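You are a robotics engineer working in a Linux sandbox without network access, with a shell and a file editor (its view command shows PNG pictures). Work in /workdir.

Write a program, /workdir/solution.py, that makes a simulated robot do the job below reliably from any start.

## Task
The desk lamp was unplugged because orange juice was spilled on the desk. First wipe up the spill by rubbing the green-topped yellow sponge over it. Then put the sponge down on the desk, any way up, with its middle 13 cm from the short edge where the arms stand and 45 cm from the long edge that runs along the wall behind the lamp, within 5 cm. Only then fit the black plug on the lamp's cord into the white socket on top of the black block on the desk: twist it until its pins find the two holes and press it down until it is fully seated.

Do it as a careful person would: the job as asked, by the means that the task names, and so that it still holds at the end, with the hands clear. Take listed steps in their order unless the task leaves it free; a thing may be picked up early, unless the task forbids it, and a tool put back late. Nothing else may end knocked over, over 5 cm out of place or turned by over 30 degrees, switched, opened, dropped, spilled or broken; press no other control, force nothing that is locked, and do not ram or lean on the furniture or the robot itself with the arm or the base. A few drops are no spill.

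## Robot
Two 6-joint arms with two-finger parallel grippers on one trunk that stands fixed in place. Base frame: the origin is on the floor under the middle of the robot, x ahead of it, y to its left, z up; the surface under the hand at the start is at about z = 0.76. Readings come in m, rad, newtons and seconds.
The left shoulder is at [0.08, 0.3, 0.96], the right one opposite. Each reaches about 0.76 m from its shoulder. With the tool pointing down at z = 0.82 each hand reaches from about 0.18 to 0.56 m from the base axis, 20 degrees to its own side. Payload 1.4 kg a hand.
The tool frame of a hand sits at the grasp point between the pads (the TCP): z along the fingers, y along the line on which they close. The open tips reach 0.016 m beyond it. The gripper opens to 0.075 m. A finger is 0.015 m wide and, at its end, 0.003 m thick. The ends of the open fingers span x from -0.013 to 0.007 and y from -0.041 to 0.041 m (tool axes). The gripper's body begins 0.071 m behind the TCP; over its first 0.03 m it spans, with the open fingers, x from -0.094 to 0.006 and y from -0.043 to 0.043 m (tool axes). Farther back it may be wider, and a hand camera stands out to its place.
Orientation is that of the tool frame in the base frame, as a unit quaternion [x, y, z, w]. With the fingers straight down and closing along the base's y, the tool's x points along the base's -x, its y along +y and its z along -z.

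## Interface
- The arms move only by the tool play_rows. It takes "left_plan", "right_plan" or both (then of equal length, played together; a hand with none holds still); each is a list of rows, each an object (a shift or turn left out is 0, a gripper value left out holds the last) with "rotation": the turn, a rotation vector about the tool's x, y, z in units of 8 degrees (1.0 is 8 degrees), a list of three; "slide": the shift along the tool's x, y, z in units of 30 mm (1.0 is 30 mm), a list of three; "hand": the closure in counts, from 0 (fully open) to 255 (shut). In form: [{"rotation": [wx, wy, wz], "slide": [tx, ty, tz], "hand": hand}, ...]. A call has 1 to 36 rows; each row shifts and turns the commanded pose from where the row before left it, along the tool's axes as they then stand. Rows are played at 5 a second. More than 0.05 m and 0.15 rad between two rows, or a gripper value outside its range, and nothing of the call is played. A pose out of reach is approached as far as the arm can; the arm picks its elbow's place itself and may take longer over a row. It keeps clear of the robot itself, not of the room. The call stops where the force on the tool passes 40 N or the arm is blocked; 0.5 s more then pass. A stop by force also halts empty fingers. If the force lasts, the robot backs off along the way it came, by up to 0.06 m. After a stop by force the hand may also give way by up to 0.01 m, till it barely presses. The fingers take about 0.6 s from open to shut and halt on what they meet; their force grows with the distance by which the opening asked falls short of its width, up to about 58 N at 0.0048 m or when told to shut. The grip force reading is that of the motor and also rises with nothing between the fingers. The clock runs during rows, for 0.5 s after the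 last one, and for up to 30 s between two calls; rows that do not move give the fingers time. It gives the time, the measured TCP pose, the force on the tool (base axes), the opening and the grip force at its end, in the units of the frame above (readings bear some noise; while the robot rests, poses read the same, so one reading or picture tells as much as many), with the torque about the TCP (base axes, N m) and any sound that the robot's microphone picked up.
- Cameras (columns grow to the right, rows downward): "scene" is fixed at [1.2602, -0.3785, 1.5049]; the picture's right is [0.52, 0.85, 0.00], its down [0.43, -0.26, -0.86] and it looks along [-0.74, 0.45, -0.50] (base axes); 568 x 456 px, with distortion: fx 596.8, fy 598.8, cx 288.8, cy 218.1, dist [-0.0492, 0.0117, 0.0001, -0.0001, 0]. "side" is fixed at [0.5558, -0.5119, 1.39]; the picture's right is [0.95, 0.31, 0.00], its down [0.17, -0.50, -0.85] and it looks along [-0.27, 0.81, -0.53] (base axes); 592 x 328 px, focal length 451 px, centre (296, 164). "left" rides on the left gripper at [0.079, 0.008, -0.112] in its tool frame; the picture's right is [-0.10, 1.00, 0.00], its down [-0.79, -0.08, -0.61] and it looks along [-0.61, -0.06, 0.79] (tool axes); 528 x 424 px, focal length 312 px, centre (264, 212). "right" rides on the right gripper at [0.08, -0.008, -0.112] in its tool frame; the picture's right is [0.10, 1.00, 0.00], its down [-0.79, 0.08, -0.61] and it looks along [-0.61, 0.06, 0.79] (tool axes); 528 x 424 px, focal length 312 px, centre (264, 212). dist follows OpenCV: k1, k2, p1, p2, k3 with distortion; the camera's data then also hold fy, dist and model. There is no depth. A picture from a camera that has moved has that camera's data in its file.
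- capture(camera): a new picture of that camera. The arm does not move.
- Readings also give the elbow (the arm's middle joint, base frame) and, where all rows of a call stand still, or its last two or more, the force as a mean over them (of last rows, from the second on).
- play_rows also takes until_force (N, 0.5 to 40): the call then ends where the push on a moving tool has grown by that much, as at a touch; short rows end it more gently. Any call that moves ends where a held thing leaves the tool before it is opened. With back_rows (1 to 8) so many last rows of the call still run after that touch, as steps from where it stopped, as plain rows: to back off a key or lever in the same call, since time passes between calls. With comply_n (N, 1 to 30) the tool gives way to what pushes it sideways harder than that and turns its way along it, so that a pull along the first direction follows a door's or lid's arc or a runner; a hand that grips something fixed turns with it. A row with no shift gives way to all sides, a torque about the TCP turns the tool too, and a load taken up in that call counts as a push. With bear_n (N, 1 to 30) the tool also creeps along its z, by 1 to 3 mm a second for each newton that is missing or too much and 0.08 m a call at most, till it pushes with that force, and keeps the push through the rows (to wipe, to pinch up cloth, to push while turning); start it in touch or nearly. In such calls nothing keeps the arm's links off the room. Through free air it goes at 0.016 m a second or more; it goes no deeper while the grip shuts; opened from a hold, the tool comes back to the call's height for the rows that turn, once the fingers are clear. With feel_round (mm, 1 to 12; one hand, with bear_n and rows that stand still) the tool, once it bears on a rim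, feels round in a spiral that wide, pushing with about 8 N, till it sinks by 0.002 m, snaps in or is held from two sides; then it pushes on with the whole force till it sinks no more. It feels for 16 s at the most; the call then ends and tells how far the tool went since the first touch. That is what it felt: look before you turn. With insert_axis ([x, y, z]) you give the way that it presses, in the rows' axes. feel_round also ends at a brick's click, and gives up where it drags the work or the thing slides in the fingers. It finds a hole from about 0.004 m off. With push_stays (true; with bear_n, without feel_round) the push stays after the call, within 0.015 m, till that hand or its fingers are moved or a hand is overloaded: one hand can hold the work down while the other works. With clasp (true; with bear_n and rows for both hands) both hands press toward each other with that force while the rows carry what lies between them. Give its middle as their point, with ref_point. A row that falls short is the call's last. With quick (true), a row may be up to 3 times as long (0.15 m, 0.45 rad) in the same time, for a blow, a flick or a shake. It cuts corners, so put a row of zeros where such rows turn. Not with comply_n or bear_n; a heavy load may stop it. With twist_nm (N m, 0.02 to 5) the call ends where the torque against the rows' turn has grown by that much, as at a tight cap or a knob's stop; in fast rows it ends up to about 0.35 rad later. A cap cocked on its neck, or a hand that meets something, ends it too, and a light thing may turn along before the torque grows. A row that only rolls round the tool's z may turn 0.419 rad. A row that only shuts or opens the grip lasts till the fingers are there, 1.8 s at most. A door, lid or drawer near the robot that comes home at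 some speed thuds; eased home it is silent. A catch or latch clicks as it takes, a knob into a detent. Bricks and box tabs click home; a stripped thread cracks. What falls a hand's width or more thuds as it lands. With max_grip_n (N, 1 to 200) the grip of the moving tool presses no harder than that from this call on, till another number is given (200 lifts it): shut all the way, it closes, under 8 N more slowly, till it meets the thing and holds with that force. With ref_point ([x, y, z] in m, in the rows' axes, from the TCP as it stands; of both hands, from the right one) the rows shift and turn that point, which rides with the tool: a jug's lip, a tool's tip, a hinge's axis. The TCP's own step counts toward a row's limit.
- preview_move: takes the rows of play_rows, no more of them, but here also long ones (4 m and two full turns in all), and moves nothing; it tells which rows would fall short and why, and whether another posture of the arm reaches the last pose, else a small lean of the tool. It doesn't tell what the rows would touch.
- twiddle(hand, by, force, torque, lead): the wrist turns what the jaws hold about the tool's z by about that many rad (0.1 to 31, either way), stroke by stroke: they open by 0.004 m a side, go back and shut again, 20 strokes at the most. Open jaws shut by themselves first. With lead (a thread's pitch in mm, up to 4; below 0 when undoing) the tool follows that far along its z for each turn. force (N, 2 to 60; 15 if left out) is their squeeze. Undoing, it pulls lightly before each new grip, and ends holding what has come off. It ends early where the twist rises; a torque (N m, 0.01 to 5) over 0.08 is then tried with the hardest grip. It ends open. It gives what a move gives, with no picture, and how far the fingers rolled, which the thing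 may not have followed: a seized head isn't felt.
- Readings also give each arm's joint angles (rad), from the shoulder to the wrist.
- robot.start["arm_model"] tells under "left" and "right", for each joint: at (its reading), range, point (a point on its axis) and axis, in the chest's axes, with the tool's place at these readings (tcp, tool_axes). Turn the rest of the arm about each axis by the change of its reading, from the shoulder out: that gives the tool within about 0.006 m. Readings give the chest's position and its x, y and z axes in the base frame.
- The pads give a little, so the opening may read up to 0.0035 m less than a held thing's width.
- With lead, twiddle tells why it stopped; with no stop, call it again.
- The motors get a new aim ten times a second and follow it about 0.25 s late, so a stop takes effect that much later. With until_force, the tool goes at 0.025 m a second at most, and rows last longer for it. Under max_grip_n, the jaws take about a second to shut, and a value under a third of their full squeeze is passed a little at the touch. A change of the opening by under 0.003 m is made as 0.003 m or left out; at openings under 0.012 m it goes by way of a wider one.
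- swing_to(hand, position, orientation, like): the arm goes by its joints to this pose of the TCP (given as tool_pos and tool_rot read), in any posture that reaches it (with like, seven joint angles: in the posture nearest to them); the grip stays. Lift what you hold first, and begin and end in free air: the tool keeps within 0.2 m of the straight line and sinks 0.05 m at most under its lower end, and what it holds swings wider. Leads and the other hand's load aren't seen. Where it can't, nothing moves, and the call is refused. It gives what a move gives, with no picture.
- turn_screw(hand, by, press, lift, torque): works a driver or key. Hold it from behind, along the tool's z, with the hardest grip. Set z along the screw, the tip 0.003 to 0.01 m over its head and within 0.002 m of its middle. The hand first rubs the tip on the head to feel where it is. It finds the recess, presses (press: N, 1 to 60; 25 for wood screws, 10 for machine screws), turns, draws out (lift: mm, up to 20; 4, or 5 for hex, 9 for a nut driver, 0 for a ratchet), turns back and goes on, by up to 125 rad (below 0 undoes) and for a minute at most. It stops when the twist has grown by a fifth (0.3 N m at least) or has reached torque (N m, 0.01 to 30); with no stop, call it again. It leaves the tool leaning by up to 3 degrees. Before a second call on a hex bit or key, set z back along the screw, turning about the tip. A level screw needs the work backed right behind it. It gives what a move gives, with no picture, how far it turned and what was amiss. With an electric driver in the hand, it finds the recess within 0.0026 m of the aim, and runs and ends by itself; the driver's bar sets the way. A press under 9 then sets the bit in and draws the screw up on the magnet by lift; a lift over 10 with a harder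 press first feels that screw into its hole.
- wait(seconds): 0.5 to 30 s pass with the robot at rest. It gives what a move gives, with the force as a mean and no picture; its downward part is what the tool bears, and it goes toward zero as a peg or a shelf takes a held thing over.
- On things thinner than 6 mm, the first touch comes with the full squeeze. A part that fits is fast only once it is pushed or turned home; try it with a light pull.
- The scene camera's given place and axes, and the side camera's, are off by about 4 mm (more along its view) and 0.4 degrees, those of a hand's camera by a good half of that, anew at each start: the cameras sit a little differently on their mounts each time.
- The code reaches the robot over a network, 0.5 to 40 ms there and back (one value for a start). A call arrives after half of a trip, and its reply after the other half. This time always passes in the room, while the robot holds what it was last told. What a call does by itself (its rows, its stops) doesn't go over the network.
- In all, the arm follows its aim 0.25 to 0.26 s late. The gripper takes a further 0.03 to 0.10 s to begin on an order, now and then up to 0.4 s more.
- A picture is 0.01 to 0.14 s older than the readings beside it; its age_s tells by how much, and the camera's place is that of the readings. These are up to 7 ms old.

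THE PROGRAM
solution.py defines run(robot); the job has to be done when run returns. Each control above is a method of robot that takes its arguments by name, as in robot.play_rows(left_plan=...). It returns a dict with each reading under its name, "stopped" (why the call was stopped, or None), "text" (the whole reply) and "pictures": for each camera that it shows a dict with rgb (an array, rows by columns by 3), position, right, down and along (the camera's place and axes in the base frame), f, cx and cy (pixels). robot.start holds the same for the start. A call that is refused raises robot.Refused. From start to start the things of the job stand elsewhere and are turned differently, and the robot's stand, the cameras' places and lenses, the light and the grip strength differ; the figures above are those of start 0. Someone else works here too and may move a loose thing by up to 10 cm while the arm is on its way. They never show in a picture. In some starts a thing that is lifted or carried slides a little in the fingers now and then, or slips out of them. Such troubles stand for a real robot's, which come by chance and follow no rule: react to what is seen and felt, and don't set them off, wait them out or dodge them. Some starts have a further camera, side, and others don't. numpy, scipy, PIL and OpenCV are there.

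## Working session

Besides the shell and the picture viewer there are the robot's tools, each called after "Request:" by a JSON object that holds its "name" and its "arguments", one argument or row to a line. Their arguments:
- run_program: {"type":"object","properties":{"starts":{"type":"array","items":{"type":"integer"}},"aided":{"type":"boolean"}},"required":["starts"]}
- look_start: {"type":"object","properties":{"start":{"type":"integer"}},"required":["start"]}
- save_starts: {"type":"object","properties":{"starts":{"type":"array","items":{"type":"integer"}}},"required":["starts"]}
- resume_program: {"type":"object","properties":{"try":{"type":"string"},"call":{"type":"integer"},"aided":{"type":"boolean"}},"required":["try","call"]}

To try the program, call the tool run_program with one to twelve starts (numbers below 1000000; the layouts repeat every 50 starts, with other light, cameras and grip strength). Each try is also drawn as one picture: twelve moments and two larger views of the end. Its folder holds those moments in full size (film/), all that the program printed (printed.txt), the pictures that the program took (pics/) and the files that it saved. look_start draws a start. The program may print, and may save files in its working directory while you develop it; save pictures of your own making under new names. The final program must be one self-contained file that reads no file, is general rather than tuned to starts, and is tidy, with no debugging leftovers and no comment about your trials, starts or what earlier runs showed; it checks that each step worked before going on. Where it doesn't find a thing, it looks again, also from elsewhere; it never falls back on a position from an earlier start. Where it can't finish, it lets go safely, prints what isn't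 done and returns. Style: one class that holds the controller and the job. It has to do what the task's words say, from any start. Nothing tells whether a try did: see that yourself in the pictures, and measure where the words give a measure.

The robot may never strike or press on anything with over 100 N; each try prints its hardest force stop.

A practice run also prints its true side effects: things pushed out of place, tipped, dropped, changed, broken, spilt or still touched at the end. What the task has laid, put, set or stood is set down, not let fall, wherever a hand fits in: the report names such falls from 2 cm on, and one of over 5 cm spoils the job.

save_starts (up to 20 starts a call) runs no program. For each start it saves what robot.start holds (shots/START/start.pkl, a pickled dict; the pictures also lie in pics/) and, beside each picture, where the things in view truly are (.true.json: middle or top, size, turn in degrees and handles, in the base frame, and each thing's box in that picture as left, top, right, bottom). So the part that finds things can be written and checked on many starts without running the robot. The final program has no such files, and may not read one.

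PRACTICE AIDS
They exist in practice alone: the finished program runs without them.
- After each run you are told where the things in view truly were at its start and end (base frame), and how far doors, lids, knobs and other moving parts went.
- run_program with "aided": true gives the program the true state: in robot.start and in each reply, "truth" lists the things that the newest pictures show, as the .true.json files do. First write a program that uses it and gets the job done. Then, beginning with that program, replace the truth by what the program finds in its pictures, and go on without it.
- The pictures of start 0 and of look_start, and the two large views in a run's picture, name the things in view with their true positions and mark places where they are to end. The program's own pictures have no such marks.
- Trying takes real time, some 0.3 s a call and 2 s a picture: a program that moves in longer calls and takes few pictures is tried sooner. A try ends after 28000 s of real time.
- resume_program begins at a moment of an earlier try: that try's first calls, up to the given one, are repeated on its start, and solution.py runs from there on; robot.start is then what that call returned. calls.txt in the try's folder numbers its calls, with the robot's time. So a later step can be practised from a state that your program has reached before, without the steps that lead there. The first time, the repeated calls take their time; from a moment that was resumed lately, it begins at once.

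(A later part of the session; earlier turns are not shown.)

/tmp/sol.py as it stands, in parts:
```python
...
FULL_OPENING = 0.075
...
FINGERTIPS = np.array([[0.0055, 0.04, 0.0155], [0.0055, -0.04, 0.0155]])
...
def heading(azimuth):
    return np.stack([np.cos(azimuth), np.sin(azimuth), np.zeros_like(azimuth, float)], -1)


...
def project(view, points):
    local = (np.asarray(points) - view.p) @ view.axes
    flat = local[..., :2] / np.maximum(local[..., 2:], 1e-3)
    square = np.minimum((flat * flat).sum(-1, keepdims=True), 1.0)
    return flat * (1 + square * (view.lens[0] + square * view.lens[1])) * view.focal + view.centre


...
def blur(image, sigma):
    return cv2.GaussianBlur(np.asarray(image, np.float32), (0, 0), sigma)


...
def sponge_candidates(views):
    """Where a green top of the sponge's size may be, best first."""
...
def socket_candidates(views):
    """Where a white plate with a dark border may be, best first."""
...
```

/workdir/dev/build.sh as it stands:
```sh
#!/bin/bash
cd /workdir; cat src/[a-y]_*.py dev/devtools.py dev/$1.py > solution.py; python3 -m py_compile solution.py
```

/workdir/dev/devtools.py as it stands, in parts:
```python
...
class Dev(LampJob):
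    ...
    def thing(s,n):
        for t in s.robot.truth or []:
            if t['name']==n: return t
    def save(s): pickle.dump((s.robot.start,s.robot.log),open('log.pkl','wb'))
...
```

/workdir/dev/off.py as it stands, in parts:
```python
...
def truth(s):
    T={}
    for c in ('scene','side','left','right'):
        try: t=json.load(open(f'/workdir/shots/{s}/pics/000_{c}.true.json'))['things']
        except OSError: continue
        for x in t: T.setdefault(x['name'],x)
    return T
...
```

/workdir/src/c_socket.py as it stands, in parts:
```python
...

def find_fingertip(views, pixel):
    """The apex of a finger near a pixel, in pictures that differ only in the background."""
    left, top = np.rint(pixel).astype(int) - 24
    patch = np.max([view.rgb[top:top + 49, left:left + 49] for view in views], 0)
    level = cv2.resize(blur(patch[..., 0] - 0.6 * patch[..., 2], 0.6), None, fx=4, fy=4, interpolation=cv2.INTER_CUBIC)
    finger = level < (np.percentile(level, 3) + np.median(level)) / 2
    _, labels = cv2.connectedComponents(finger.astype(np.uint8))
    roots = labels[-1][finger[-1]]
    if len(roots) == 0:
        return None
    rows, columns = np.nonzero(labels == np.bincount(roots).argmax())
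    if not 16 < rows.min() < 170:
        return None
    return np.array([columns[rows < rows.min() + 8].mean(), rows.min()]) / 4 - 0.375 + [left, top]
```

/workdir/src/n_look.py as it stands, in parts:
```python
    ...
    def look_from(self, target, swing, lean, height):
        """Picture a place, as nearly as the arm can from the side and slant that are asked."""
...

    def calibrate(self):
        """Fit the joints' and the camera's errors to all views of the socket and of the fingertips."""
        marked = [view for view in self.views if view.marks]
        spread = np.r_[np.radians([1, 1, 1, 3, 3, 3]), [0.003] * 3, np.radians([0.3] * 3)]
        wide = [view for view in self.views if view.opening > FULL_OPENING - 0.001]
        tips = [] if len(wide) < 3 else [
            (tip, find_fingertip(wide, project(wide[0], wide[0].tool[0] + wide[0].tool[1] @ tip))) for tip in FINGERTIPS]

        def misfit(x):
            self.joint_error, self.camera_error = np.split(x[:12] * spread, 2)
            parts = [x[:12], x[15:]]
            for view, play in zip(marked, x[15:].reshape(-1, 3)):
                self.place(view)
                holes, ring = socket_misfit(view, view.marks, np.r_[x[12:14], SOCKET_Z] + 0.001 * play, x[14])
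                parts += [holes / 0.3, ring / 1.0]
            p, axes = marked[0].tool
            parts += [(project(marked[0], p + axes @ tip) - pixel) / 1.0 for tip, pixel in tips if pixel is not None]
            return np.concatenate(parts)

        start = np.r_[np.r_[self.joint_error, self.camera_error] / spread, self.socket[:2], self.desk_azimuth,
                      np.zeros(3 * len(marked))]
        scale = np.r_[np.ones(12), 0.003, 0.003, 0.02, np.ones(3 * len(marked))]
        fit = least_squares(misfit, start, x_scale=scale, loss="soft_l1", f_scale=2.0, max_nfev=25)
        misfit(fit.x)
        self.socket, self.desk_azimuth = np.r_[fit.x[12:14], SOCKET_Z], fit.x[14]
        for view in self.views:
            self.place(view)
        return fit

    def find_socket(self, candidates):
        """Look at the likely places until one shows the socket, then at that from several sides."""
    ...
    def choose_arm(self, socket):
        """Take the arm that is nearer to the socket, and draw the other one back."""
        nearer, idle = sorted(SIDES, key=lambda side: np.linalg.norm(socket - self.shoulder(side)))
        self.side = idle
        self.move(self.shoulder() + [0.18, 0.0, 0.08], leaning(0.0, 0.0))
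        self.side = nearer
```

View /tmp/m.png

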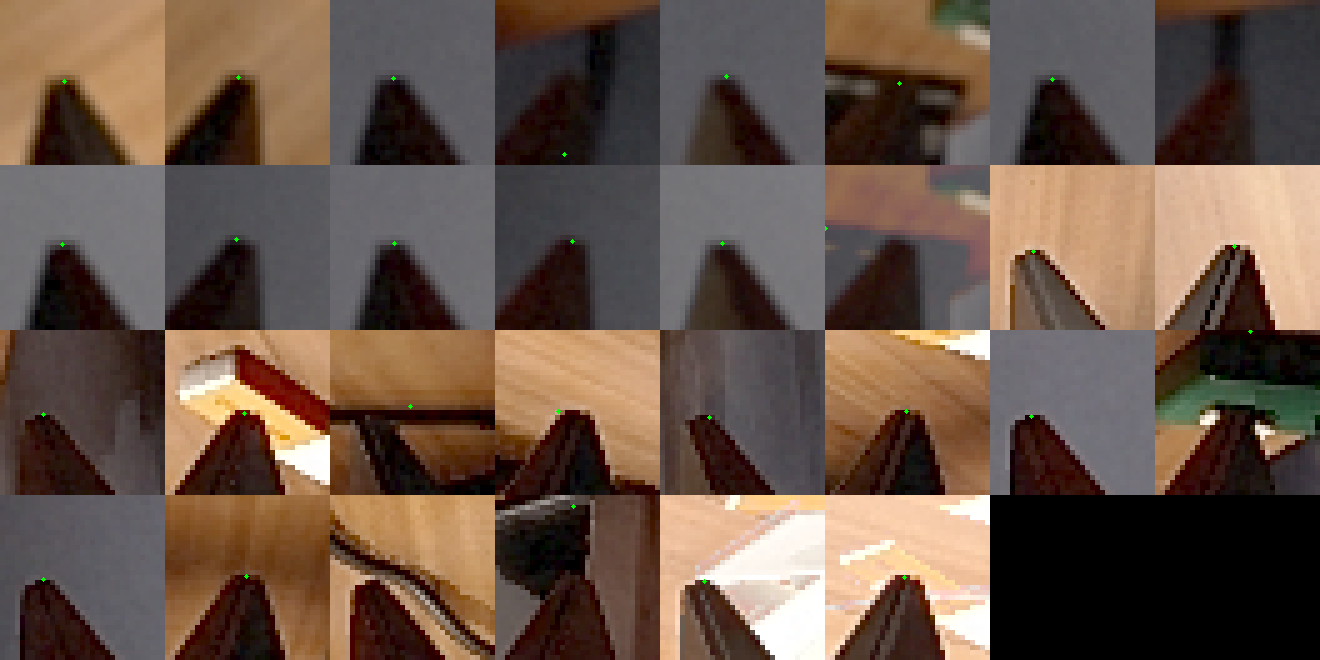

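```bash
cd /workdir && python3 - <<'E'
s=open('src/c_socket.py').read()
a=s.index('def find_fingertip')
s=s[:a]+'''def find_fingertip(view, pixel):
    """The apex of a finger near a pixel, or None where the background does not set it off."""
    left, top = np.rint(pixel).astype(int) - 20
    patch = view.rgb[top:top + 41, left:left + 41]
    level = cv2.resize(blur(patch[..., 0] - 0.3 * patch[..., 2], 0.6), None, fx=4, fy=4, interpolation=cv2.INTER_CUBIC)
    dark, light = np.percentile(level, 4), np.median(level)
    _, labels = cv2.connectedComponents((level < (dark + light) / 2).astype(np.uint8))
    roots = labels[-1][labels[-1] > 0]
    if len(roots) == 0 or light < 1.4 * dark + 15:
        return None
    rows, columns = np.nonzero(labels == np.bincount(roots).argmax())
    apex = rows.min()
    if not (16 < apex < 130 and 6 < np.ptp(columns[rows < apex + 8]) < 28 and 28 < np.ptp(columns[rows < apex + 32]) < 64):
        return None
    return np.array([columns[rows < apex + 8].mean(), apex]) / 4 - 0.375 + [left, top]
'''
open('src/c_socket.py','w').write(s)
s=open('src/n_look.py').read()
a=s.index('        wide = [view'); b=s.index('        def misfit')
s=s[:a]+'''        tips = self.fingertips()

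'''+s[b:]
s=s.replace("for tip, pixel in tips if pixel is not None]","for tip, pixel in tips]").replace("- pixel) / 1.0 for tip","- pixel) / 0.5 for tip")
s=s.replace('''    def calibrate(self):''','''    def fingertips(self):
        """The tips of the open fingers, with the pixels at which most views show them."""
        (shift, turn), first = self.mount[self.side], self.first_views[self.side]
        camera, tips = Record(**{**vars(first), "p": shift, "axes": turn}), []
        wide = [first] + [view for view in self.views if view.opening > FULL_OPENING - 0.001]
        for tip in FINGERTIPS:
            found = [find_fingertip(view, project(camera, tip)) for view in wide[:20]]
            found = np.reshape([pixel for pixel in found if pixel is not None], (-1, 2))
            if len(found) >= 2 and np.median(abs(found - np.median(found, 0))) < 1:
                tips.append((tip, np.median(found, 0)))
        return tips

    def calibrate(self):''')
open('src/n_look.py','w').write(s)
E
cat > dev/e10.py <<'E'
def run(robot):
    d=Dev(robot)
    try:
        V=list(d.first_views.values()); sp=sponge_candidates(V)[0][0]
        C=[c for c,_ in socket_candidates(V) if np.linalg.norm(c-sp)<0.45]
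        d.choose_arm(C[0])
        for sw,ln,h in ((0,0,0.99),(-40,10,0.96)): d.look_from(sp-[0,0,0.03],sw,ln,h)
        d.find_socket(C)
        print([v.marks and len(v.marks.ring)+len(v.marks.outline) for v in d.views],np.round(d.socket,4),round(np.degrees(d.desk_azimuth),1),np.round(np.degrees(d.joint_error),1),np.round(d.camera_error[:3]*1e3,1))
        pl=np.array(d.thing('lamp plug')['centre']) if d.thing('lamp plug') else d.socket-[0,0.12,0.02]
        for sw,ln,h in ((0,10,0.93),(-40,25,0.91),(40,25,0.91),(25,50,0.89),(-25,50,0.89)): d.look_from(pl,sw,ln,h)
        g=d.socket+heading(d.desk_azimuth)*-0.2+heading(d.desk_azimuth+np.pi/2)*-0.3; g[2]=0.76
        for sw,ln,h in ((0,0,0.99),(30,10,0.96)): d.look_from(g,sw,ln,h)
    finally: d.save()
E
bash dev/build.sh e10; python3 /tmp/t2.py 020_start7 020_start16 | grep sock; python3 - <<'E'
import sys; sys.path.insert(0,'/workdir/dev')
from off import *
for s in range(50):
    T=truth(s); so=np.array(T['desk socket']['centre']); p=T.get('lamp plug'); sp=T.get('sponge')
    print(s,np.round(so[:2],2),T['desk socket'].get('yaw'),p and (np.round(np.array(p['centre'])-so,3)[:2].tolist(),p['centre'][2],p.get('yaw'),p.get('tilt')),sp and (np.round(np.array(sp['centre'])-so,2)[:2].tolist(),sp.get('yaw')))
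E
```

```text
0 44 29 sock [3.16 8.17 0.  ] az -44.7 je [ 0.   -0.52 -0.31 -0.13 -0.92  0.67] cam [ 0.46  1.32 -1.53] 0.1s
2 0 23 sock [2.53 5.07 0.  ] az -45.3 je [-0.   -0.46 -0.25 -0.18 -0.66  1.04] cam [ 0.53  1.34 -1.5 ] 0.1s
0 72 44 sock [ -2.05 -12.01   0.  ] az -1.3 je [-0.    0.14  0.14  1.21 -2.45  1.3 ] cam [ 2.72  2.19 -5.  ] 0.1s
1 72 30 sock [ -3.07 -12.81   0.  ] az -0.9 je [-0.    0.12  0.14  1.32 -2.61  1.86] cam [ 2.82  2.16 -4.98] 0.1s
2 56 40 sock [ -4.55 -11.87   0.  ] az -0.6 je [-0.   -0.24  0.69  1.26 -2.33  2.05] cam [ 3.12  2.   -4.77] 0.2s
3 60 26 sock [ -4.09 -12.84   0.  ] az -0.8 je [-0.   -0.11  0.56  1.28 -2.53  1.87] cam [ 3.18  1.76 -4.75] 1.2s
4 72 30 sock [ -4.15 -12.01   0.  ] az -0.6 je [ 0.   -0.1   0.59  1.2  -2.48  2.01] cam [ 3.26  1.58 -4.83] 0.6s
5 72 30 sock [ -4.57 -11.76   0.  ] az -0.4 je [ 0.   -0.12  0.6   1.25 -2.43  2.24] cam [ 3.35  1.29 -5.03] 0.7s
6 72 30 sock [ -4.79 -11.61   0.  ] az -0.3 je [ 0.   -0.13  0.6   1.28 -2.42  2.26] cam [ 3.41  1.28 -4.95] 1.0s
9 57 23 sock [ -4.11 -12.62   0.  ] az -0.6 je [ 0.01 -0.03  0.47  1.29 -2.55  2.02] cam [ 3.53  1.36 -4.79] 1.7s
0 [0.58 0.38] 0.0 ([0.034, -0.203], 0.789, 6.0, 4) ([-0.19, -0.12], None)
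1 [0.53 0.38] 0.0 ([0.027, -0.129], 0.789, -30.0, 8) ([-0.18, -0.11], None)
2 [0.58 0.38] 0.0 ([-0.096, -0.08], 0.789, -107.0, 1) ([-0.22, -0.12], None)
3 [0.58 0.38] 0.0 ([-0.034, -0.15], 0.789, -26.0, 2) ([-0.21, -0.14], None)
4 [0.73 0.28] 0.0 ([-0.043, -0.204], 0.789, 134.0, 1) ([-0.21, -0.12], None)
5 [0.58 0.33] 0.0 ([0.024, -0.153], 0.789, 103.0, 1) ([-0.2, -0.12], None)
6 [0.53 0.38] 0.0 ([-0.052, -0.08], 0.789, 94.0, 1) ([-0.19, -0.11], None)
7 [ 0.78 -0.18] -45.0 ([-0.061, -0.129], 0.789, -112.0, 3) ([-0.24, 0.06], None)
8 [0.78 0.33] 0.0 ([0.011, -0.136], 0.789, -101.0, 1) ([-0.22, -0.12], None)
9 [0.63 0.38] 0.0 ([-0.111, -0.038], 0.789, -122.0, 6) ([-0.19, -0.14], None)
10 [0.58 0.38] 0.0 ([-0.078, -0.222], 0.789, 142.0, 8) ([-0.2, -0.12], None)
11 [0.73 0.28] 0.0 ([0.014, -0.152], 0.789, 117.0, 0) ([-0.21, -0.11], None)
12 [0.63 0.38] 0.0 ([-0.009, -0.166], 0.777, 29.0, 105) ([-0.21, -0.11], None)
13 [0.58 0.38] 0.0 ([0.099, -0.204], 0.789, -78.0, 2) ([-0.18, -0.11], None)
14 [0.63 0.38] 0.0 ([-0.071, -0.069], 0.789, 34.0, 2) ([-0.19, -0.11], None)
15 [0.58 0.38] 0.0 ([0.017, -0.202], 0.789, -45.0, 0) ([-0.2, -0.14], None)
16 [0.73 0.28] 0.0 ([-0.032, -0.172], 0.78, -141.0, 66) ([-0.19, -0.13], None)
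17 [0.58 0.38] 0.0 ([-0.063, -0.199], 0.789, -92.0, 6) ([-0.19, -0.11], None)
18 [0.63 0.38] 0.0 ([-0.045, -0.142], 0.778, 8.0, 90) ([-0.22, -0.11], None)
19 [0.53 0.38] 0.0 ([0.01, -0.198], 0.789, -20.0, 1) ([-0.21, -0.14], None)
20 [0.68 0.33] 0.0 ([-0.09, 0.003], 0.789, 140.0, 1) ([-0.2, -0.11], None)
21 [0.58 0.38] 0.0 ([0.073, -0.208], 0.789, 105.0, 2) ([-0.2, -0.13], None)
22 [0.73 0.28] 0.0 ([-0.026, -0.174], 0.789, 89.0, 1) ([-0.18, -0.11], None)
23 [0.63 0.38] 0.0 ([0.038, -0.188], 0.789, 113.0, 1) ([-0.2, -0.14], None)
24 [0.53 0.38] 0.0 ([-0.071, -0.075], 0.789, -175.0, 0) ([-0.2, -0.1], None)
25 [0.53 0.38] 0.0 ([0.05, -0.131], 0.789, 106.0, 1) ([-0.22, -0.11], None)
26 [0.63 0.38] 0.0 ([-0.05, -0.113], 0.789, -161.0, 5) ([-0.2, -0.14], None)
27 [0.63 0.38] 0.0 ([-0.038, -0.105], 0.789, 158.0, 0) ([-0.2, -0.14], None)
28 [0.73 0.28] 0.0 ([-0.094, -0.107], 0.789, -53.0, 0) ([-0.19, -0.13], None)
29 [0.58 0.33] 0.0 ([0.024, -0.222], 0.78, 39.0, 49) ([-0.19, -0.11], None)
30 [0.73 0.38] 0.0 ([-0.027, -0.119], 0.789, -94.0, 1) ([-0.19, -0.13], None)
31 [0.73 0.28] 0.0 ([-0.112, -0.133], 0.778, -157.0, 90) ([-0.2, -0.13], None)
32 [0.63 0.38] 0.0 ([-0.029, -0.219], 0.781, -125.0, 55) ([-0.21, -0.11], None)
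33 [0.63 0.38] 0.0 ([-0.089, -0.205], 0.789, 99.0, 8) ([-0.21, -0.11], None)
34 [0.53 0.38] 0.0 ([-0.031, -0.208], 0.789, -52.0, 1) ([-0.19, -0.13], None)
35 [0.58 0.38] 0.0 ([-0.081, -0.191], 0.79, -137.0, 5) ([-0.21, -0.13], None)
36 [0.53 0.38] 0.0 ([-0.036, -0.124], 0.781, -148.0, 63) ([-0.19, -0.12], None)
37 [0.63 0.33] 0.0 ([-0.082, -0.139], 0.779, -145.0, 85) ([-0.2, -0.11], None)
38 [0.53 0.38] 0.0 ([-0.013, -0.147], 0.789, -117.0, 0) ([-0.2, -0.1], None)
39 [0.53 0.38] 0.0 ([-0.062, -0.119], 0.778, 0.0, 90) ([-0.21, -0.13], None)
40 [0.58 0.33] 0.0 ([-0.059, -0.239], 0.78, -120.0, 75) ([-0.21, -0.12], None)
41 [0.63 0.38] 0.0 ([-0.072, -0.118], 0.781, -156.0, 63) ([-0.19, -0.13], None)
42 [0.58 0.38] 0.0 ([-0.006, -0.193], 0.789, 78.0, 1) ([-0.19, -0.11], None)
43 [0.73 0.28] 0.0 ([-0.093, -0.106], 0.778, -159.0, 90) ([-0.2, -0.11], None)
44 [0.53 0.38] 0.0 ([0.047, -0.146], 0.789, -45.0, 3) ([-0.19, -0.1], None)
45 [0.58 0.38] 0.0 ([-0.101, -0.045], 0.789, -134.0, 6) ([-0.21, -0.12], None)
46 [0.53 0.38] 0.0 ([-0.08, -0.102], 0.778, 2.0, 90) ([-0.21, -0.13], None)
47 [0.53 0.38] 0.0 ([-0.065, -0.205], 0.778, -143.0, 90) ([-0.19, -0.11], None)
48 [0.53 0.38] 0.0 ([-0.046, -0.109], 0.789, 35.0, 3) ([-0.21, -0.11], None)
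49 [0.58 0.38] 0.0 ([-0.026, -0.178], 0.789, 174.0, 2) ([-0.21, -0.11], None)
```

Request:
{"name": "run_program", "arguments": {
  "starts": [0,1,2,4,7,8,9,10,12,13,18,20],
  "aided": true
}}

```text
start 0: the program ran to its end; ended at 40 s after 43 calls; force stops 0; side effects: sponge was laid on the spill, not wiped over it; picture: runs/021_start0/film.png
truly, at the start (base frame, m): sponge middle [0.393, 0.258, 0.776]; desk middle [1.185, -0.18, 0.38], turned 0.0 degrees; lamp plug middle [0.614, 0.177, 0.789], turned 6.0 degrees; desk socket middle [0.58, 0.38, 0.794], turned 0.0 degrees; coin middle [0.48, -0.185, 0.761], turned 150.0 degrees; magnifying glass middle [0.4, -0.26, 0.769], turned 12.0 degrees; coin middle [0.515, -0.14, 0.761], turned 50.0 degrees; coin middle [0.565, -0.125, 0.761], turned 100.0 degrees; coin middle [0.55, -0.18, 0.761], turned 0.0 degrees
truly, at the end (base frame, m): sponge middle [0.393, 0.258, 0.776]; desk middle [1.185, -0.18, 0.38], turned 0.0 degrees; lamp plug middle [0.614, 0.177, 0.789], turned 6.0 degrees; desk socket middle [0.58, 0.38, 0.794], turned 0.0 degrees; magnifying glass middle [0.4, -0.26, 0.769], turned 12.0 degrees; coin middle [0.515, -0.14, 0.761], turned 50.0 degrees; coin middle [0.48, -0.185, 0.761], turned 150.0 degrees; coin middle [0.565, -0.125, 0.761], turned 100.0 degrees; ruler middle [0.5, -0.355, 0.761], turned 1.0 degrees; note checker middle [0.68, 0.07, 0.804], turned 0.0 degrees; coin middle [0.55, -0.18, 0.761], turned 0.0 degrees
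truly, parts that move: note checker switch turns from -12 (shut) to 12 (open) degrees: -12 at the start, -12 to -12 on the way, -12 at the end; desk lamp switch turns from -12 (shut) to 12 (open) degrees: 12 at the start, 12 to 12 on the way, 12 at the end
[None, None, 117, 102, 114, 102, 117] [0.5814 0.3808 0.805 ] 0.1 [ 0.  -0.3  0.5 -0.6  0.1  0.8] [-0.1  2.4 -0.7]

start 1: the program ran to its end; ended at 42 s after 43 calls; force stops 0; side effects: sponge was laid on the spill, not wiped over it; picture: runs/021_start1/film.png
truly, at the start (base frame, m): sponge middle [0.346, 0.269, 0.776]; desk middle [1.135, -0.18, 0.38], turned 0.0 degrees; lamp plug middle [0.557, 0.251, 0.789], turned -30.0 degrees; desk socket middle [0.53, 0.38, 0.794], turned 0.0 degrees; coin middle [0.465, -0.14, 0.761], turned 50.0 degrees; coin middle [0.43, -0.185, 0.761], turned 150.0 degrees; coin middle [0.515, -0.125, 0.761], turned 100.0 degrees; magnifying glass middle [0.35, -0.26, 0.769], turned 12.0 degrees; coin middle [0.5, -0.18, 0.761], turned 0.0 degrees; note checker middle [0.63, 0.07, 0.804], turned 0.0 degrees
truly, at the end (base frame, m): sponge middle [0.346, 0.269, 0.776]; desk middle [1.135, -0.18, 0.38], turned 0.0 degrees; lamp plug middle [0.557, 0.251, 0.789], turned -30.0 degrees; desk socket middle [0.53, 0.38, 0.794], turned 0.0 degrees; magnifying glass middle [0.35, -0.26, 0.769], turned 12.0 degrees; coin middle [0.43, -0.185, 0.761], turned 150.0 degrees; ruler middle [0.45, -0.355, 0.761], turned 1.0 degrees; coin middle [0.465, -0.14, 0.761], turned 50.0 degrees; coin middle [0.5, -0.18, 0.761], turned 0.0 degrees; coin middle [0.515, -0.125, 0.761], turned 100.0 degrees; note checker middle [0.63, 0.07, 0.804], turned 0.0 degrees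; note checker switch middle [0.7, 0.086, 0.851], turned to -12.0 degrees (shut -12.0, open 12.0)
truly, parts that move: note checker switch turns from -12 (shut) to 12 (open) degrees: -12 at the start, -12 to -12 on the way, -12 at the end; desk lamp switch turns from -12 (shut) to 12 (open) degrees: 12 at the start, 12 to 12 on the way, 12 at the end
[None, None, 117, 102, 114, 102, 117] [0.5267 0.3782 0.805 ] 0.2 [ 0.  -0.2  0.4  0.7 -0.9 -0.3] [-2.2  2.   1.8]

start 2: the program ran to its end; ended at 42 s after 43 calls; force stops 0; side effects: sponge was laid on the spill, not wiped over it; picture: runs/021_start2/film.png
truly, at the start (base frame, m): sponge middle [0.364, 0.262, 0.776]; desk middle [1.185, -0.18, 0.38], turned 0.0 degrees; lamp plug middle [0.484, 0.3, 0.789], turned -107.0 degrees; desk socket middle [0.58, 0.38, 0.794], turned 0.0 degrees; coin middle [0.48, -0.185, 0.761], turned 150.0 degrees; coin middle [0.515, -0.14, 0.761], turned 50.0 degrees; magnifying glass middle [0.4, -0.26, 0.769], turned 12.0 degrees; coin middle [0.565, -0.125, 0.761], turned 100.0 degrees; coin middle [0.55, -0.18, 0.761], turned 0.0 degrees; lamp cord middle [0.649, 0.336, 0.787]
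truly, at the end (base frame, m): sponge middle [0.364, 0.262, 0.776]; desk middle [1.185, -0.18, 0.38], turned 0.0 degrees; lamp plug middle [0.484, 0.3, 0.789], turned -107.0 degrees; desk socket middle [0.58, 0.38, 0.794], turned 0.0 degrees; magnifying glass middle [0.4, -0.26, 0.769], turned 12.0 degrees; coin middle [0.515, -0.14, 0.761], turned 50.0 degrees; coin middle [0.48, -0.185, 0.761], turned 150.0 degrees; coin middle [0.565, -0.125, 0.761], turned 100.0 degrees; ruler middle [0.5, -0.355, 0.761], turned 1.0 degrees; note checker middle [0.68, 0.07, 0.804], turned 0.0 degrees; coin middle [0.55, -0.18, 0.761], turned 0.0 degrees; note checker switch middle [0.75, 0.086, 0.851], turned to -12.0 degrees (shut -12.0, open 12.0)
truly, parts that move: note checker switch turns from -12 (shut) to 12 (open) degrees: -12 at the start, -12 to -12 on the way, -12 at the end; desk lamp switch turns from -12 (shut) to 12 (open) degrees: 12 at the start, 12 to 12 on the way, 12 at the end
[None, None, 117, 102, 114, 102, 117] [0.5773 0.3849 0.805 ] 0.6 [ 0.  -0.2  0.5  0.5  0.9 -0.6] [-0.3  1.6 -1.6]

start 4: the program ran to its end; ended at 40 s after 43 calls; force stops 0; side effects: sponge was laid on the spill, not wiped over it; picture: runs/021_start4/film.png
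truly, at the start (base frame, m): sponge middle [0.518, 0.158, 0.776]; desk middle [1.335, -0.28, 0.38], turned 0.0 degrees; lamp plug middle [0.687, 0.076, 0.789], turned 134.0 degrees; desk socket middle [0.73, 0.28, 0.794], turned 0.0 degrees
truly, at the end (base frame, m): sponge middle [0.518, 0.158, 0.776]; desk middle [1.335, -0.28, 0.38], turned 0.0 degrees; lamp plug middle [0.687, 0.076, 0.789], turned 134.0 degrees; desk socket middle [0.73, 0.28, 0.794], turned 0.0 degrees; coin middle [0.665, -0.24, 0.761], turned 50.0 degrees; coin middle [0.63, -0.285, 0.761], turned 150.0 degrees; coin middle [0.715, -0.225, 0.761], turned 100.0 degrees; magnifying glass middle [0.55, -0.36, 0.769], turned 12.0 degrees; coin middle [0.7, -0.28, 0.761], turned 0.0 degrees; note checker middle [0.83, -0.03, 0.804], turned 0.0 degrees
truly, parts that move: note checker switch turns from -12 (shut) to 12 (open) degrees: -12 at the start, -12 to -12 on the way, -12 at the end; desk lamp switch turns from -12 (shut) to 12 (open) degrees: 12 at the start, 12 to 12 on the way, 12 at the end
[None, None, 114, 95, 105, 94, 101] [0.7304 0.2809 0.805 ] 0.2 [ 0.   0.2 -0.1  0.4  0.5  3.6] [ 4.   1.5 -0.1]

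start 7: the program ran to its end; ended at 40 s after 43 calls; force stops 0; side effects: sponge was laid on the spill, not wiped over it; picture: runs/021_start7/film.png
truly, at the start (base frame, m): sponge middle [0.547, -0.115, 0.776]; desk middle [0.817, -1.001, 0.38], turned -45.0 degrees; lamp plug middle [0.724, -0.306, 0.789], turned -112.0 degrees; desk socket middle [0.785, -0.177, 0.794], turned -45.0 degrees; coin middle [0.315, -0.506, 0.761], turned 105.0 degrees; magnifying glass middle [0.205, -0.502, 0.769], turned -33.0 degrees; coin middle [0.371, -0.499, 0.761], turned 5.0 degrees; coin middle [0.417, -0.523, 0.761], turned 55.0 degrees; coin middle [0.368, -0.552, 0.761], turned -45.0 degrees
truly, at the end (base frame, m): sponge middle [0.547, -0.115, 0.776]; desk middle [0.817, -1.001, 0.38], turned -45.0 degrees; lamp plug middle [0.724, -0.306, 0.789], turned -112.0 degrees; desk socket middle [0.785, -0.177, 0.794], turned -45.0 degrees; coin middle [0.371, -0.499, 0.761], turned 5.0 degrees; coin middle [0.315, -0.506, 0.761], turned 105.0 degrees; coin middle [0.417, -0.523, 0.761], turned 55.0 degrees; coin middle [0.368, -0.552, 0.761], turned -45.0 degrees; magnifying glass middle [0.205, -0.502, 0.769], turned -33.0 degrees; note checker middle [0.636, -0.467, 0.804], turned -45.0 degrees; note checker switch middle [0.697, -0.505, 0.851], turned to -12.0 degrees (shut -12.0, open 12.0); ruler middle [0.209, -0.64, 0.761], turned -44.0 degrees; eraser middle [0.767, -0.364, 0.766], turned -20.0 degrees
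truly, parts that move: note checker switch turns from -12 (shut) to 12 (open) degrees: -12 at the start, -12 to -12 on the way, -12 at the end; desk lamp switch turns from -12 (shut) to 12 (open) degrees: 12 at the start, 12 to 12 on the way, 12 at the end
[None, None, 94, None, 91, None, 30] [ 0.7919 -0.1757  0.805 ] -45.7 [-0.  -0.  -0.3 -1.  -0.1  1.5] [ 0.7  1.3 -1.5]

start 8: the program ran to its end; ended at 41 s after 43 calls; force stops 0; side effects: sponge was laid on the spill, not wiped over it; picture: runs/021_start8/film.png
truly, at the start (base frame, m): sponge middle [0.563, 0.215, 0.776]; desk middle [1.385, -0.23, 0.38], turned 0.0 degrees; lamp plug middle [0.791, 0.194, 0.789], turned -101.0 degrees; desk socket middle [0.78, 0.33, 0.794], turned 0.0 degrees
truly, at the end (base frame, m): sponge middle [0.563, 0.215, 0.776]; desk middle [1.385, -0.23, 0.38], turned 0.0 degrees; lamp plug middle [0.791, 0.194, 0.789], turned -101.0 degrees; desk socket middle [0.78, 0.33, 0.794], turned 0.0 degrees; coin middle [0.715, -0.19, 0.761], turned 50.0 degrees; coin middle [0.68, -0.235, 0.761], turned 150.0 degrees; coin middle [0.765, -0.175, 0.761], turned 100.0 degrees; magnifying glass middle [0.6, -0.31, 0.769], turned 12.0 degrees; coin middle [0.75, -0.23, 0.761], turned 0.0 degrees; note checker middle [0.88, 0.02, 0.804], turned 0.0 degrees
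truly, parts that move: note checker switch turns from -12 (shut) to 12 (open) degrees: -12 at the start, -12 to -12 on the way, -12 at the end; desk lamp switch turns from -12 (shut) to 12 (open) degrees: 12 at the start, 12 to 12 on the way, 12 at the end
[None, None, 110, 97, 104, None, 96] [0.7835 0.3365 0.805 ] 0.6 [-0.   0.1  0.1 -0.1  1.2 -1.8] [ 3.8  0.7 -1.4]

start 9: the program ran to its end; ended at 42 s after 43 calls; force stops 0; side effects: sponge was laid on the spill, not wiped over it; picture: runs/021_start9/film.png
truly, at the start (base frame, m): sponge middle [0.436, 0.243, 0.776]; desk middle [1.235, -0.18, 0.38], turned 0.0 degrees; lamp plug middle [0.519, 0.342, 0.789], turned -122.0 degrees; desk socket middle [0.63, 0.38, 0.794], turned 0.0 degrees; magnifying glass middle [0.45, -0.26, 0.769], turned 12.0 degrees; ruler middle [0.55, -0.355, 0.761], turned 1.0 degrees; coin middle [0.6, -0.18, 0.761], turned 0.0 degrees; coin middle [0.615, -0.125, 0.761], turned 100.0 degrees; calculator middle [0.75, -0.22, 0.77], turned -8.0 degrees
truly, at the end (base frame, m): sponge middle [0.436, 0.243, 0.776]; desk middle [1.235, -0.18, 0.38], turned 0.0 degrees; lamp plug middle [0.519, 0.342, 0.789], turned -122.0 degrees; desk socket middle [0.63, 0.38, 0.794], turned 0.0 degrees; magnifying glass middle [0.45, -0.26, 0.769], turned 12.0 degrees; coin middle [0.565, -0.14, 0.761], turned 50.0 degrees; coin middle [0.53, -0.185, 0.761], turned 150.0 degrees; coin middle [0.615, -0.125, 0.761], turned 100.0 degrees; note checker middle [0.73, 0.07, 0.804], turned 0.0 degrees; coin middle [0.6, -0.18, 0.761], turned 0.0 degrees; ruler middle [0.55, -0.355, 0.761], turned 1.0 degrees; note checker switch middle [0.8, 0.086, 0.851], turned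 to -12.0 degrees (shut -12.0, open 12.0)
truly, parts that move: note checker switch turns from -12 (shut) to 12 (open) degrees: -12 at the start, -12 to -12 on the way, -12 at the end; desk lamp switch turns from -12 (shut) to 12 (open) degrees: 12 at the start, 12 to 12 on the way, 12 at the end
[None, None, 117, 117, 110, 102, 98] [0.6256 0.3783 0.805 ] 0.4 [ 0.  -0.2  0.3  1.1 -0.   4.7] [ 1.8 -1.  -4.7]

start 10: the program ran to its end; ended at 41 s after 43 calls; force stops 0; side effects: sponge was laid on the spill, not wiped over it; picture: runs/021_start10/film.png
truly, at the start (base frame, m): sponge middle [0.376, 0.264, 0.776]; desk middle [1.185, -0.18, 0.38], turned 0.0 degrees; lamp plug middle [0.502, 0.158, 0.789], turned 142.0 degrees; desk socket middle [0.58, 0.38, 0.794], turned 0.0 degrees; coin middle [0.48, -0.185, 0.761], turned 150.0 degrees; coin middle [0.515, -0.14, 0.761], turned 50.0 degrees; magnifying glass middle [0.4, -0.26, 0.769], turned 12.0 degrees; coin middle [0.565, -0.125, 0.761], turned 100.0 degrees; coin middle [0.55, -0.18, 0.761], turned 0.0 degrees; lamp cord middle [0.665, 0.291, 0.783]
truly, at the end (base frame, m): sponge middle [0.376, 0.264, 0.776]; desk middle [1.185, -0.18, 0.38], turned 0.0 degrees; lamp plug middle [0.502, 0.158, 0.789], turned 142.0 degrees; desk socket middle [0.58, 0.38, 0.794], turned 0.0 degrees; magnifying glass middle [0.4, -0.26, 0.769], turned 12.0 degrees; coin middle [0.515, -0.14, 0.761], turned 50.0 degrees; coin middle [0.48, -0.185, 0.761], turned 150.0 degrees; coin middle [0.565, -0.125, 0.761], turned 100.0 degrees; ruler middle [0.5, -0.355, 0.761], turned 1.0 degrees; note checker middle [0.68, 0.07, 0.804], turned 0.0 degrees; coin middle [0.55, -0.18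, 0.761], turned 0.0 degrees; lamp cord middle [0.665, 0.291, 0.783]; note checker switch middle [0.75, 0.086, 0.851], turned to -12.0 degrees (shut -12.0, open 12.0)
truly, parts that move: note checker switch turns from -12 (shut) to 12 (open) degrees: -12 at the start, -12 to -12 on the way, -12 at the end; desk lamp switch turns from -12 (shut) to 12 (open) degrees: 12 at the start, 12 to 12 on the way, 12 at the end
[None, None, 117, 102, 113, 102, 95] [0.5844 0.382  0.805 ] 0.3 [ 0.  -0.3  0.3 -1.   0.4  1. ] [ 3.5  2.4 -2.5]

start 12: the program ran to its end; ended at 41 s after 43 calls; force stops 0; side effects: sponge was laid on the spill, not wiped over it; picture: runs/021_start12/film.png
truly, at the start (base frame, m): sponge middle [0.419, 0.274, 0.776]; desk middle [1.235, -0.18, 0.38], turned 0.0 degrees; lamp plug middle [0.621, 0.214, 0.777], turned 29.0 degrees; desk socket middle [0.63, 0.38, 0.794], turned 0.0 degrees; coin middle [0.53, -0.185, 0.761], turned 150.0 degrees; coin middle [0.565, -0.14, 0.761], turned 50.0 degrees; magnifying glass middle [0.45, -0.26, 0.769], turned 12.0 degrees; coin middle [0.615, -0.125, 0.761], turned 100.0 degrees; coin middle [0.6, -0.18, 0.761], turned 0.0 degrees
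truly, at the end (base frame, m): sponge middle [0.419, 0.274, 0.776]; desk middle [1.235, -0.18, 0.38], turned 0.0 degrees; lamp plug middle [0.621, 0.214, 0.777], turned 29.0 degrees; desk socket middle [0.63, 0.38, 0.794], turned 0.0 degrees; magnifying glass middle [0.45, -0.26, 0.769], turned 12.0 degrees; coin middle [0.565, -0.14, 0.761], turned 50.0 degrees; coin middle [0.53, -0.185, 0.761], turned 150.0 degrees; coin middle [0.615, -0.125, 0.761], turned 100.0 degrees; note checker middle [0.73, 0.07, 0.804], turned 0.0 degrees; coin middle [0.6, -0.18, 0.761], turned 0.0 degrees; ruler middle [0.55, -0.355, 0.761], turned 1.0 degrees; note checker switch middle [0.8, 0.086, 0.851], turned to -12.0 degrees (shut -12.0, open 12.0)
truly, parts that move: note checker switch turns from -12 (shut) to 12 (open) degrees: -12 at the start, -12 to -12 on the way, -12 at the end; desk lamp switch turns from -12 (shut) to 12 (open) degrees: 12 at the start, 12 to 12 on the way, 12 at the end
[None, None, 117, 102, 106, 101, 98] [0.6346 0.3811 0.805 ] 0.4 [ 0.  -0.4  0.4 -1.2 -0.   0.4] [ 5.2  1.3 -2.3]

start 13: the program ran to its end; ended at 42 s after 43 calls; force stops 0; side effects: sponge was laid on the spill, not wiped over it; picture: runs/021_start13/film.png
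truly, at the start (base frame, m): sponge middle [0.395, 0.273, 0.776]; desk middle [1.185, -0.18, 0.38], turned 0.0 degrees; lamp plug middle [0.679, 0.176, 0.789], turned -78.0 degrees; desk socket middle [0.58, 0.38, 0.794], turned 0.0 degrees; coin middle [0.48, -0.185, 0.761], turned 150.0 degrees; coin middle [0.515, -0.14, 0.761], turned 50.0 degrees; magnifying glass middle [0.4, -0.26, 0.769], turned 12.0 degrees; coin middle [0.565, -0.125, 0.761], turned 100.0 degrees; coin middle [0.55, -0.18, 0.761], turned 0.0 degrees
truly, at the end (base frame, m): sponge middle [0.395, 0.273, 0.776]; desk middle [1.185, -0.18, 0.38], turned 0.0 degrees; lamp plug middle [0.679, 0.176, 0.789], turned -78.0 degrees; desk socket middle [0.58, 0.38, 0.794], turned 0.0 degrees; magnifying glass middle [0.4, -0.26, 0.769], turned 12.0 degrees; coin middle [0.515, -0.14, 0.761], turned 50.0 degrees; coin middle [0.48, -0.185, 0.761], turned 150.0 degrees; coin middle [0.565, -0.125, 0.761], turned 100.0 degrees; ruler middle [0.5, -0.355, 0.761], turned 1.0 degrees; note checker middle [0.68, 0.07, 0.804], turned 0.0 degrees; coin middle [0.55, -0.18, 0.761], turned 0.0 degrees; note checker switch middle [0.75, 0.086, 0.851], turned to -12.0 degrees (shut -12.0, open 12.0)
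truly, parts that move: note checker switch turns from -12 (shut) to 12 (open) degrees: -12 at the start, -12 to -12 on the way, -12 at the end; desk lamp switch turns from -12 (shut) to 12 (open) degrees: 12 at the start, 12 to 12 on the way, 12 at the end
[None, None, 117, 102, 104, 101, 96] [0.5808 0.3861 0.805 ] 0.5 [ 0.   0.  -0.1  0.1  0.6 -4.4] [ 1.2 -0.2 -0.8]

start 18: the program ran to its end; ended at 41 s after 43 calls; force stops 0; side effects: sponge was laid on the spill, not wiped over it; picture: runs/021_start18/film.png
truly, at the start (base frame, m): sponge middle [0.414, 0.268, 0.776]; desk middle [1.235, -0.18, 0.38], turned 0.0 degrees; lamp plug middle [0.585, 0.238, 0.778], turned 8.0 degrees; desk socket middle [0.63, 0.38, 0.794], turned 0.0 degrees; coin middle [0.53, -0.185, 0.761], turned 150.0 degrees; coin middle [0.565, -0.14, 0.761], turned 50.0 degrees; magnifying glass middle [0.45, -0.26, 0.769], turned 12.0 degrees; coin middle [0.615, -0.125, 0.761], turned 100.0 degrees; coin middle [0.6, -0.18, 0.761], turned 0.0 degrees
truly, at the end (base frame, m): sponge middle [0.414, 0.268, 0.776]; desk middle [1.235, -0.18, 0.38], turned 0.0 degrees; lamp plug middle [0.585, 0.238, 0.778], turned 8.0 degrees; desk socket middle [0.63, 0.38, 0.794], turned 0.0 degrees; magnifying glass middle [0.45, -0.26, 0.769], turned 12.0 degrees; coin middle [0.565, -0.14, 0.761], turned 50.0 degrees; coin middle [0.53, -0.185, 0.761], turned 150.0 degrees; coin middle [0.615, -0.125, 0.761], turned 100.0 degrees; note checker middle [0.73, 0.07, 0.804], turned 0.0 degrees; coin middle [0.6, -0.18, 0.761], turned 0.0 degrees; ruler middle [0.55, -0.355, 0.761], turned 1.0 degrees
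truly, parts that move: note checker switch turns from -12 (shut) to 12 (open) degrees: -12 at the start, -12 to -12 on the way, -12 at the end; desk lamp switch turns from -12 (shut) to 12 (open) degrees: 12 at the start, 12 to 12 on the way, 12 at the end
[None, None, 117, 102, 113, 102, 102] [0.6443 0.3779 0.805 ] -0.2 [ 0.  -0.3  0.1 -3.  -0.9 -1.4] [ 2.   1.3 -0.3]

start 20: the program ran to its end; ended at 41 s after 43 calls; force stops 0; side effects: sponge was laid on the spill, not wiped over it; picture: runs/021_start20/film.png
truly, at the start (base frame, m): sponge middle [0.485, 0.225, 0.776]; desk middle [1.285, -0.23, 0.38], turned 0.0 degrees; lamp plug middle [0.59, 0.333, 0.789], turned 140.0 degrees; desk socket middle [0.68, 0.33, 0.794], turned 0.0 degrees
truly, at the end (base frame, m): sponge middle [0.485, 0.225, 0.776]; desk middle [1.285, -0.23, 0.38], turned 0.0 degrees; lamp plug middle [0.59, 0.333, 0.789], turned 140.0 degrees; desk socket middle [0.68, 0.33, 0.794], turned 0.0 degrees; coin middle [0.615, -0.19, 0.761], turned 50.0 degrees; coin middle [0.58, -0.235, 0.761], turned 150.0 degrees; magnifying glass middle [0.5, -0.31, 0.769], turned 12.0 degrees; coin middle [0.665, -0.175, 0.761], turned 100.0 degrees; coin middle [0.65, -0.23, 0.761], turned 0.0 degrees; note checker middle [0.78, 0.02, 0.804], turned 0.0 degrees
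truly, parts that move: note checker switch turns from -12 (shut) to 12 (open) degrees: -12 at the start, -12 to -12 on the way, -12 at the end; desk lamp switch turns from -12 (shut) to 12 (open) degrees: 12 at the start, 12 to 12 on the way, 12 at the end
[None, None, 99, 95, 66, 102, 100] [0.6819 0.3235 0.805 ] 0.0 [ 0.  -0.6  1.2 -0.9 -1.8 -0.7] [ 0.8  3.4 -2.6]
```

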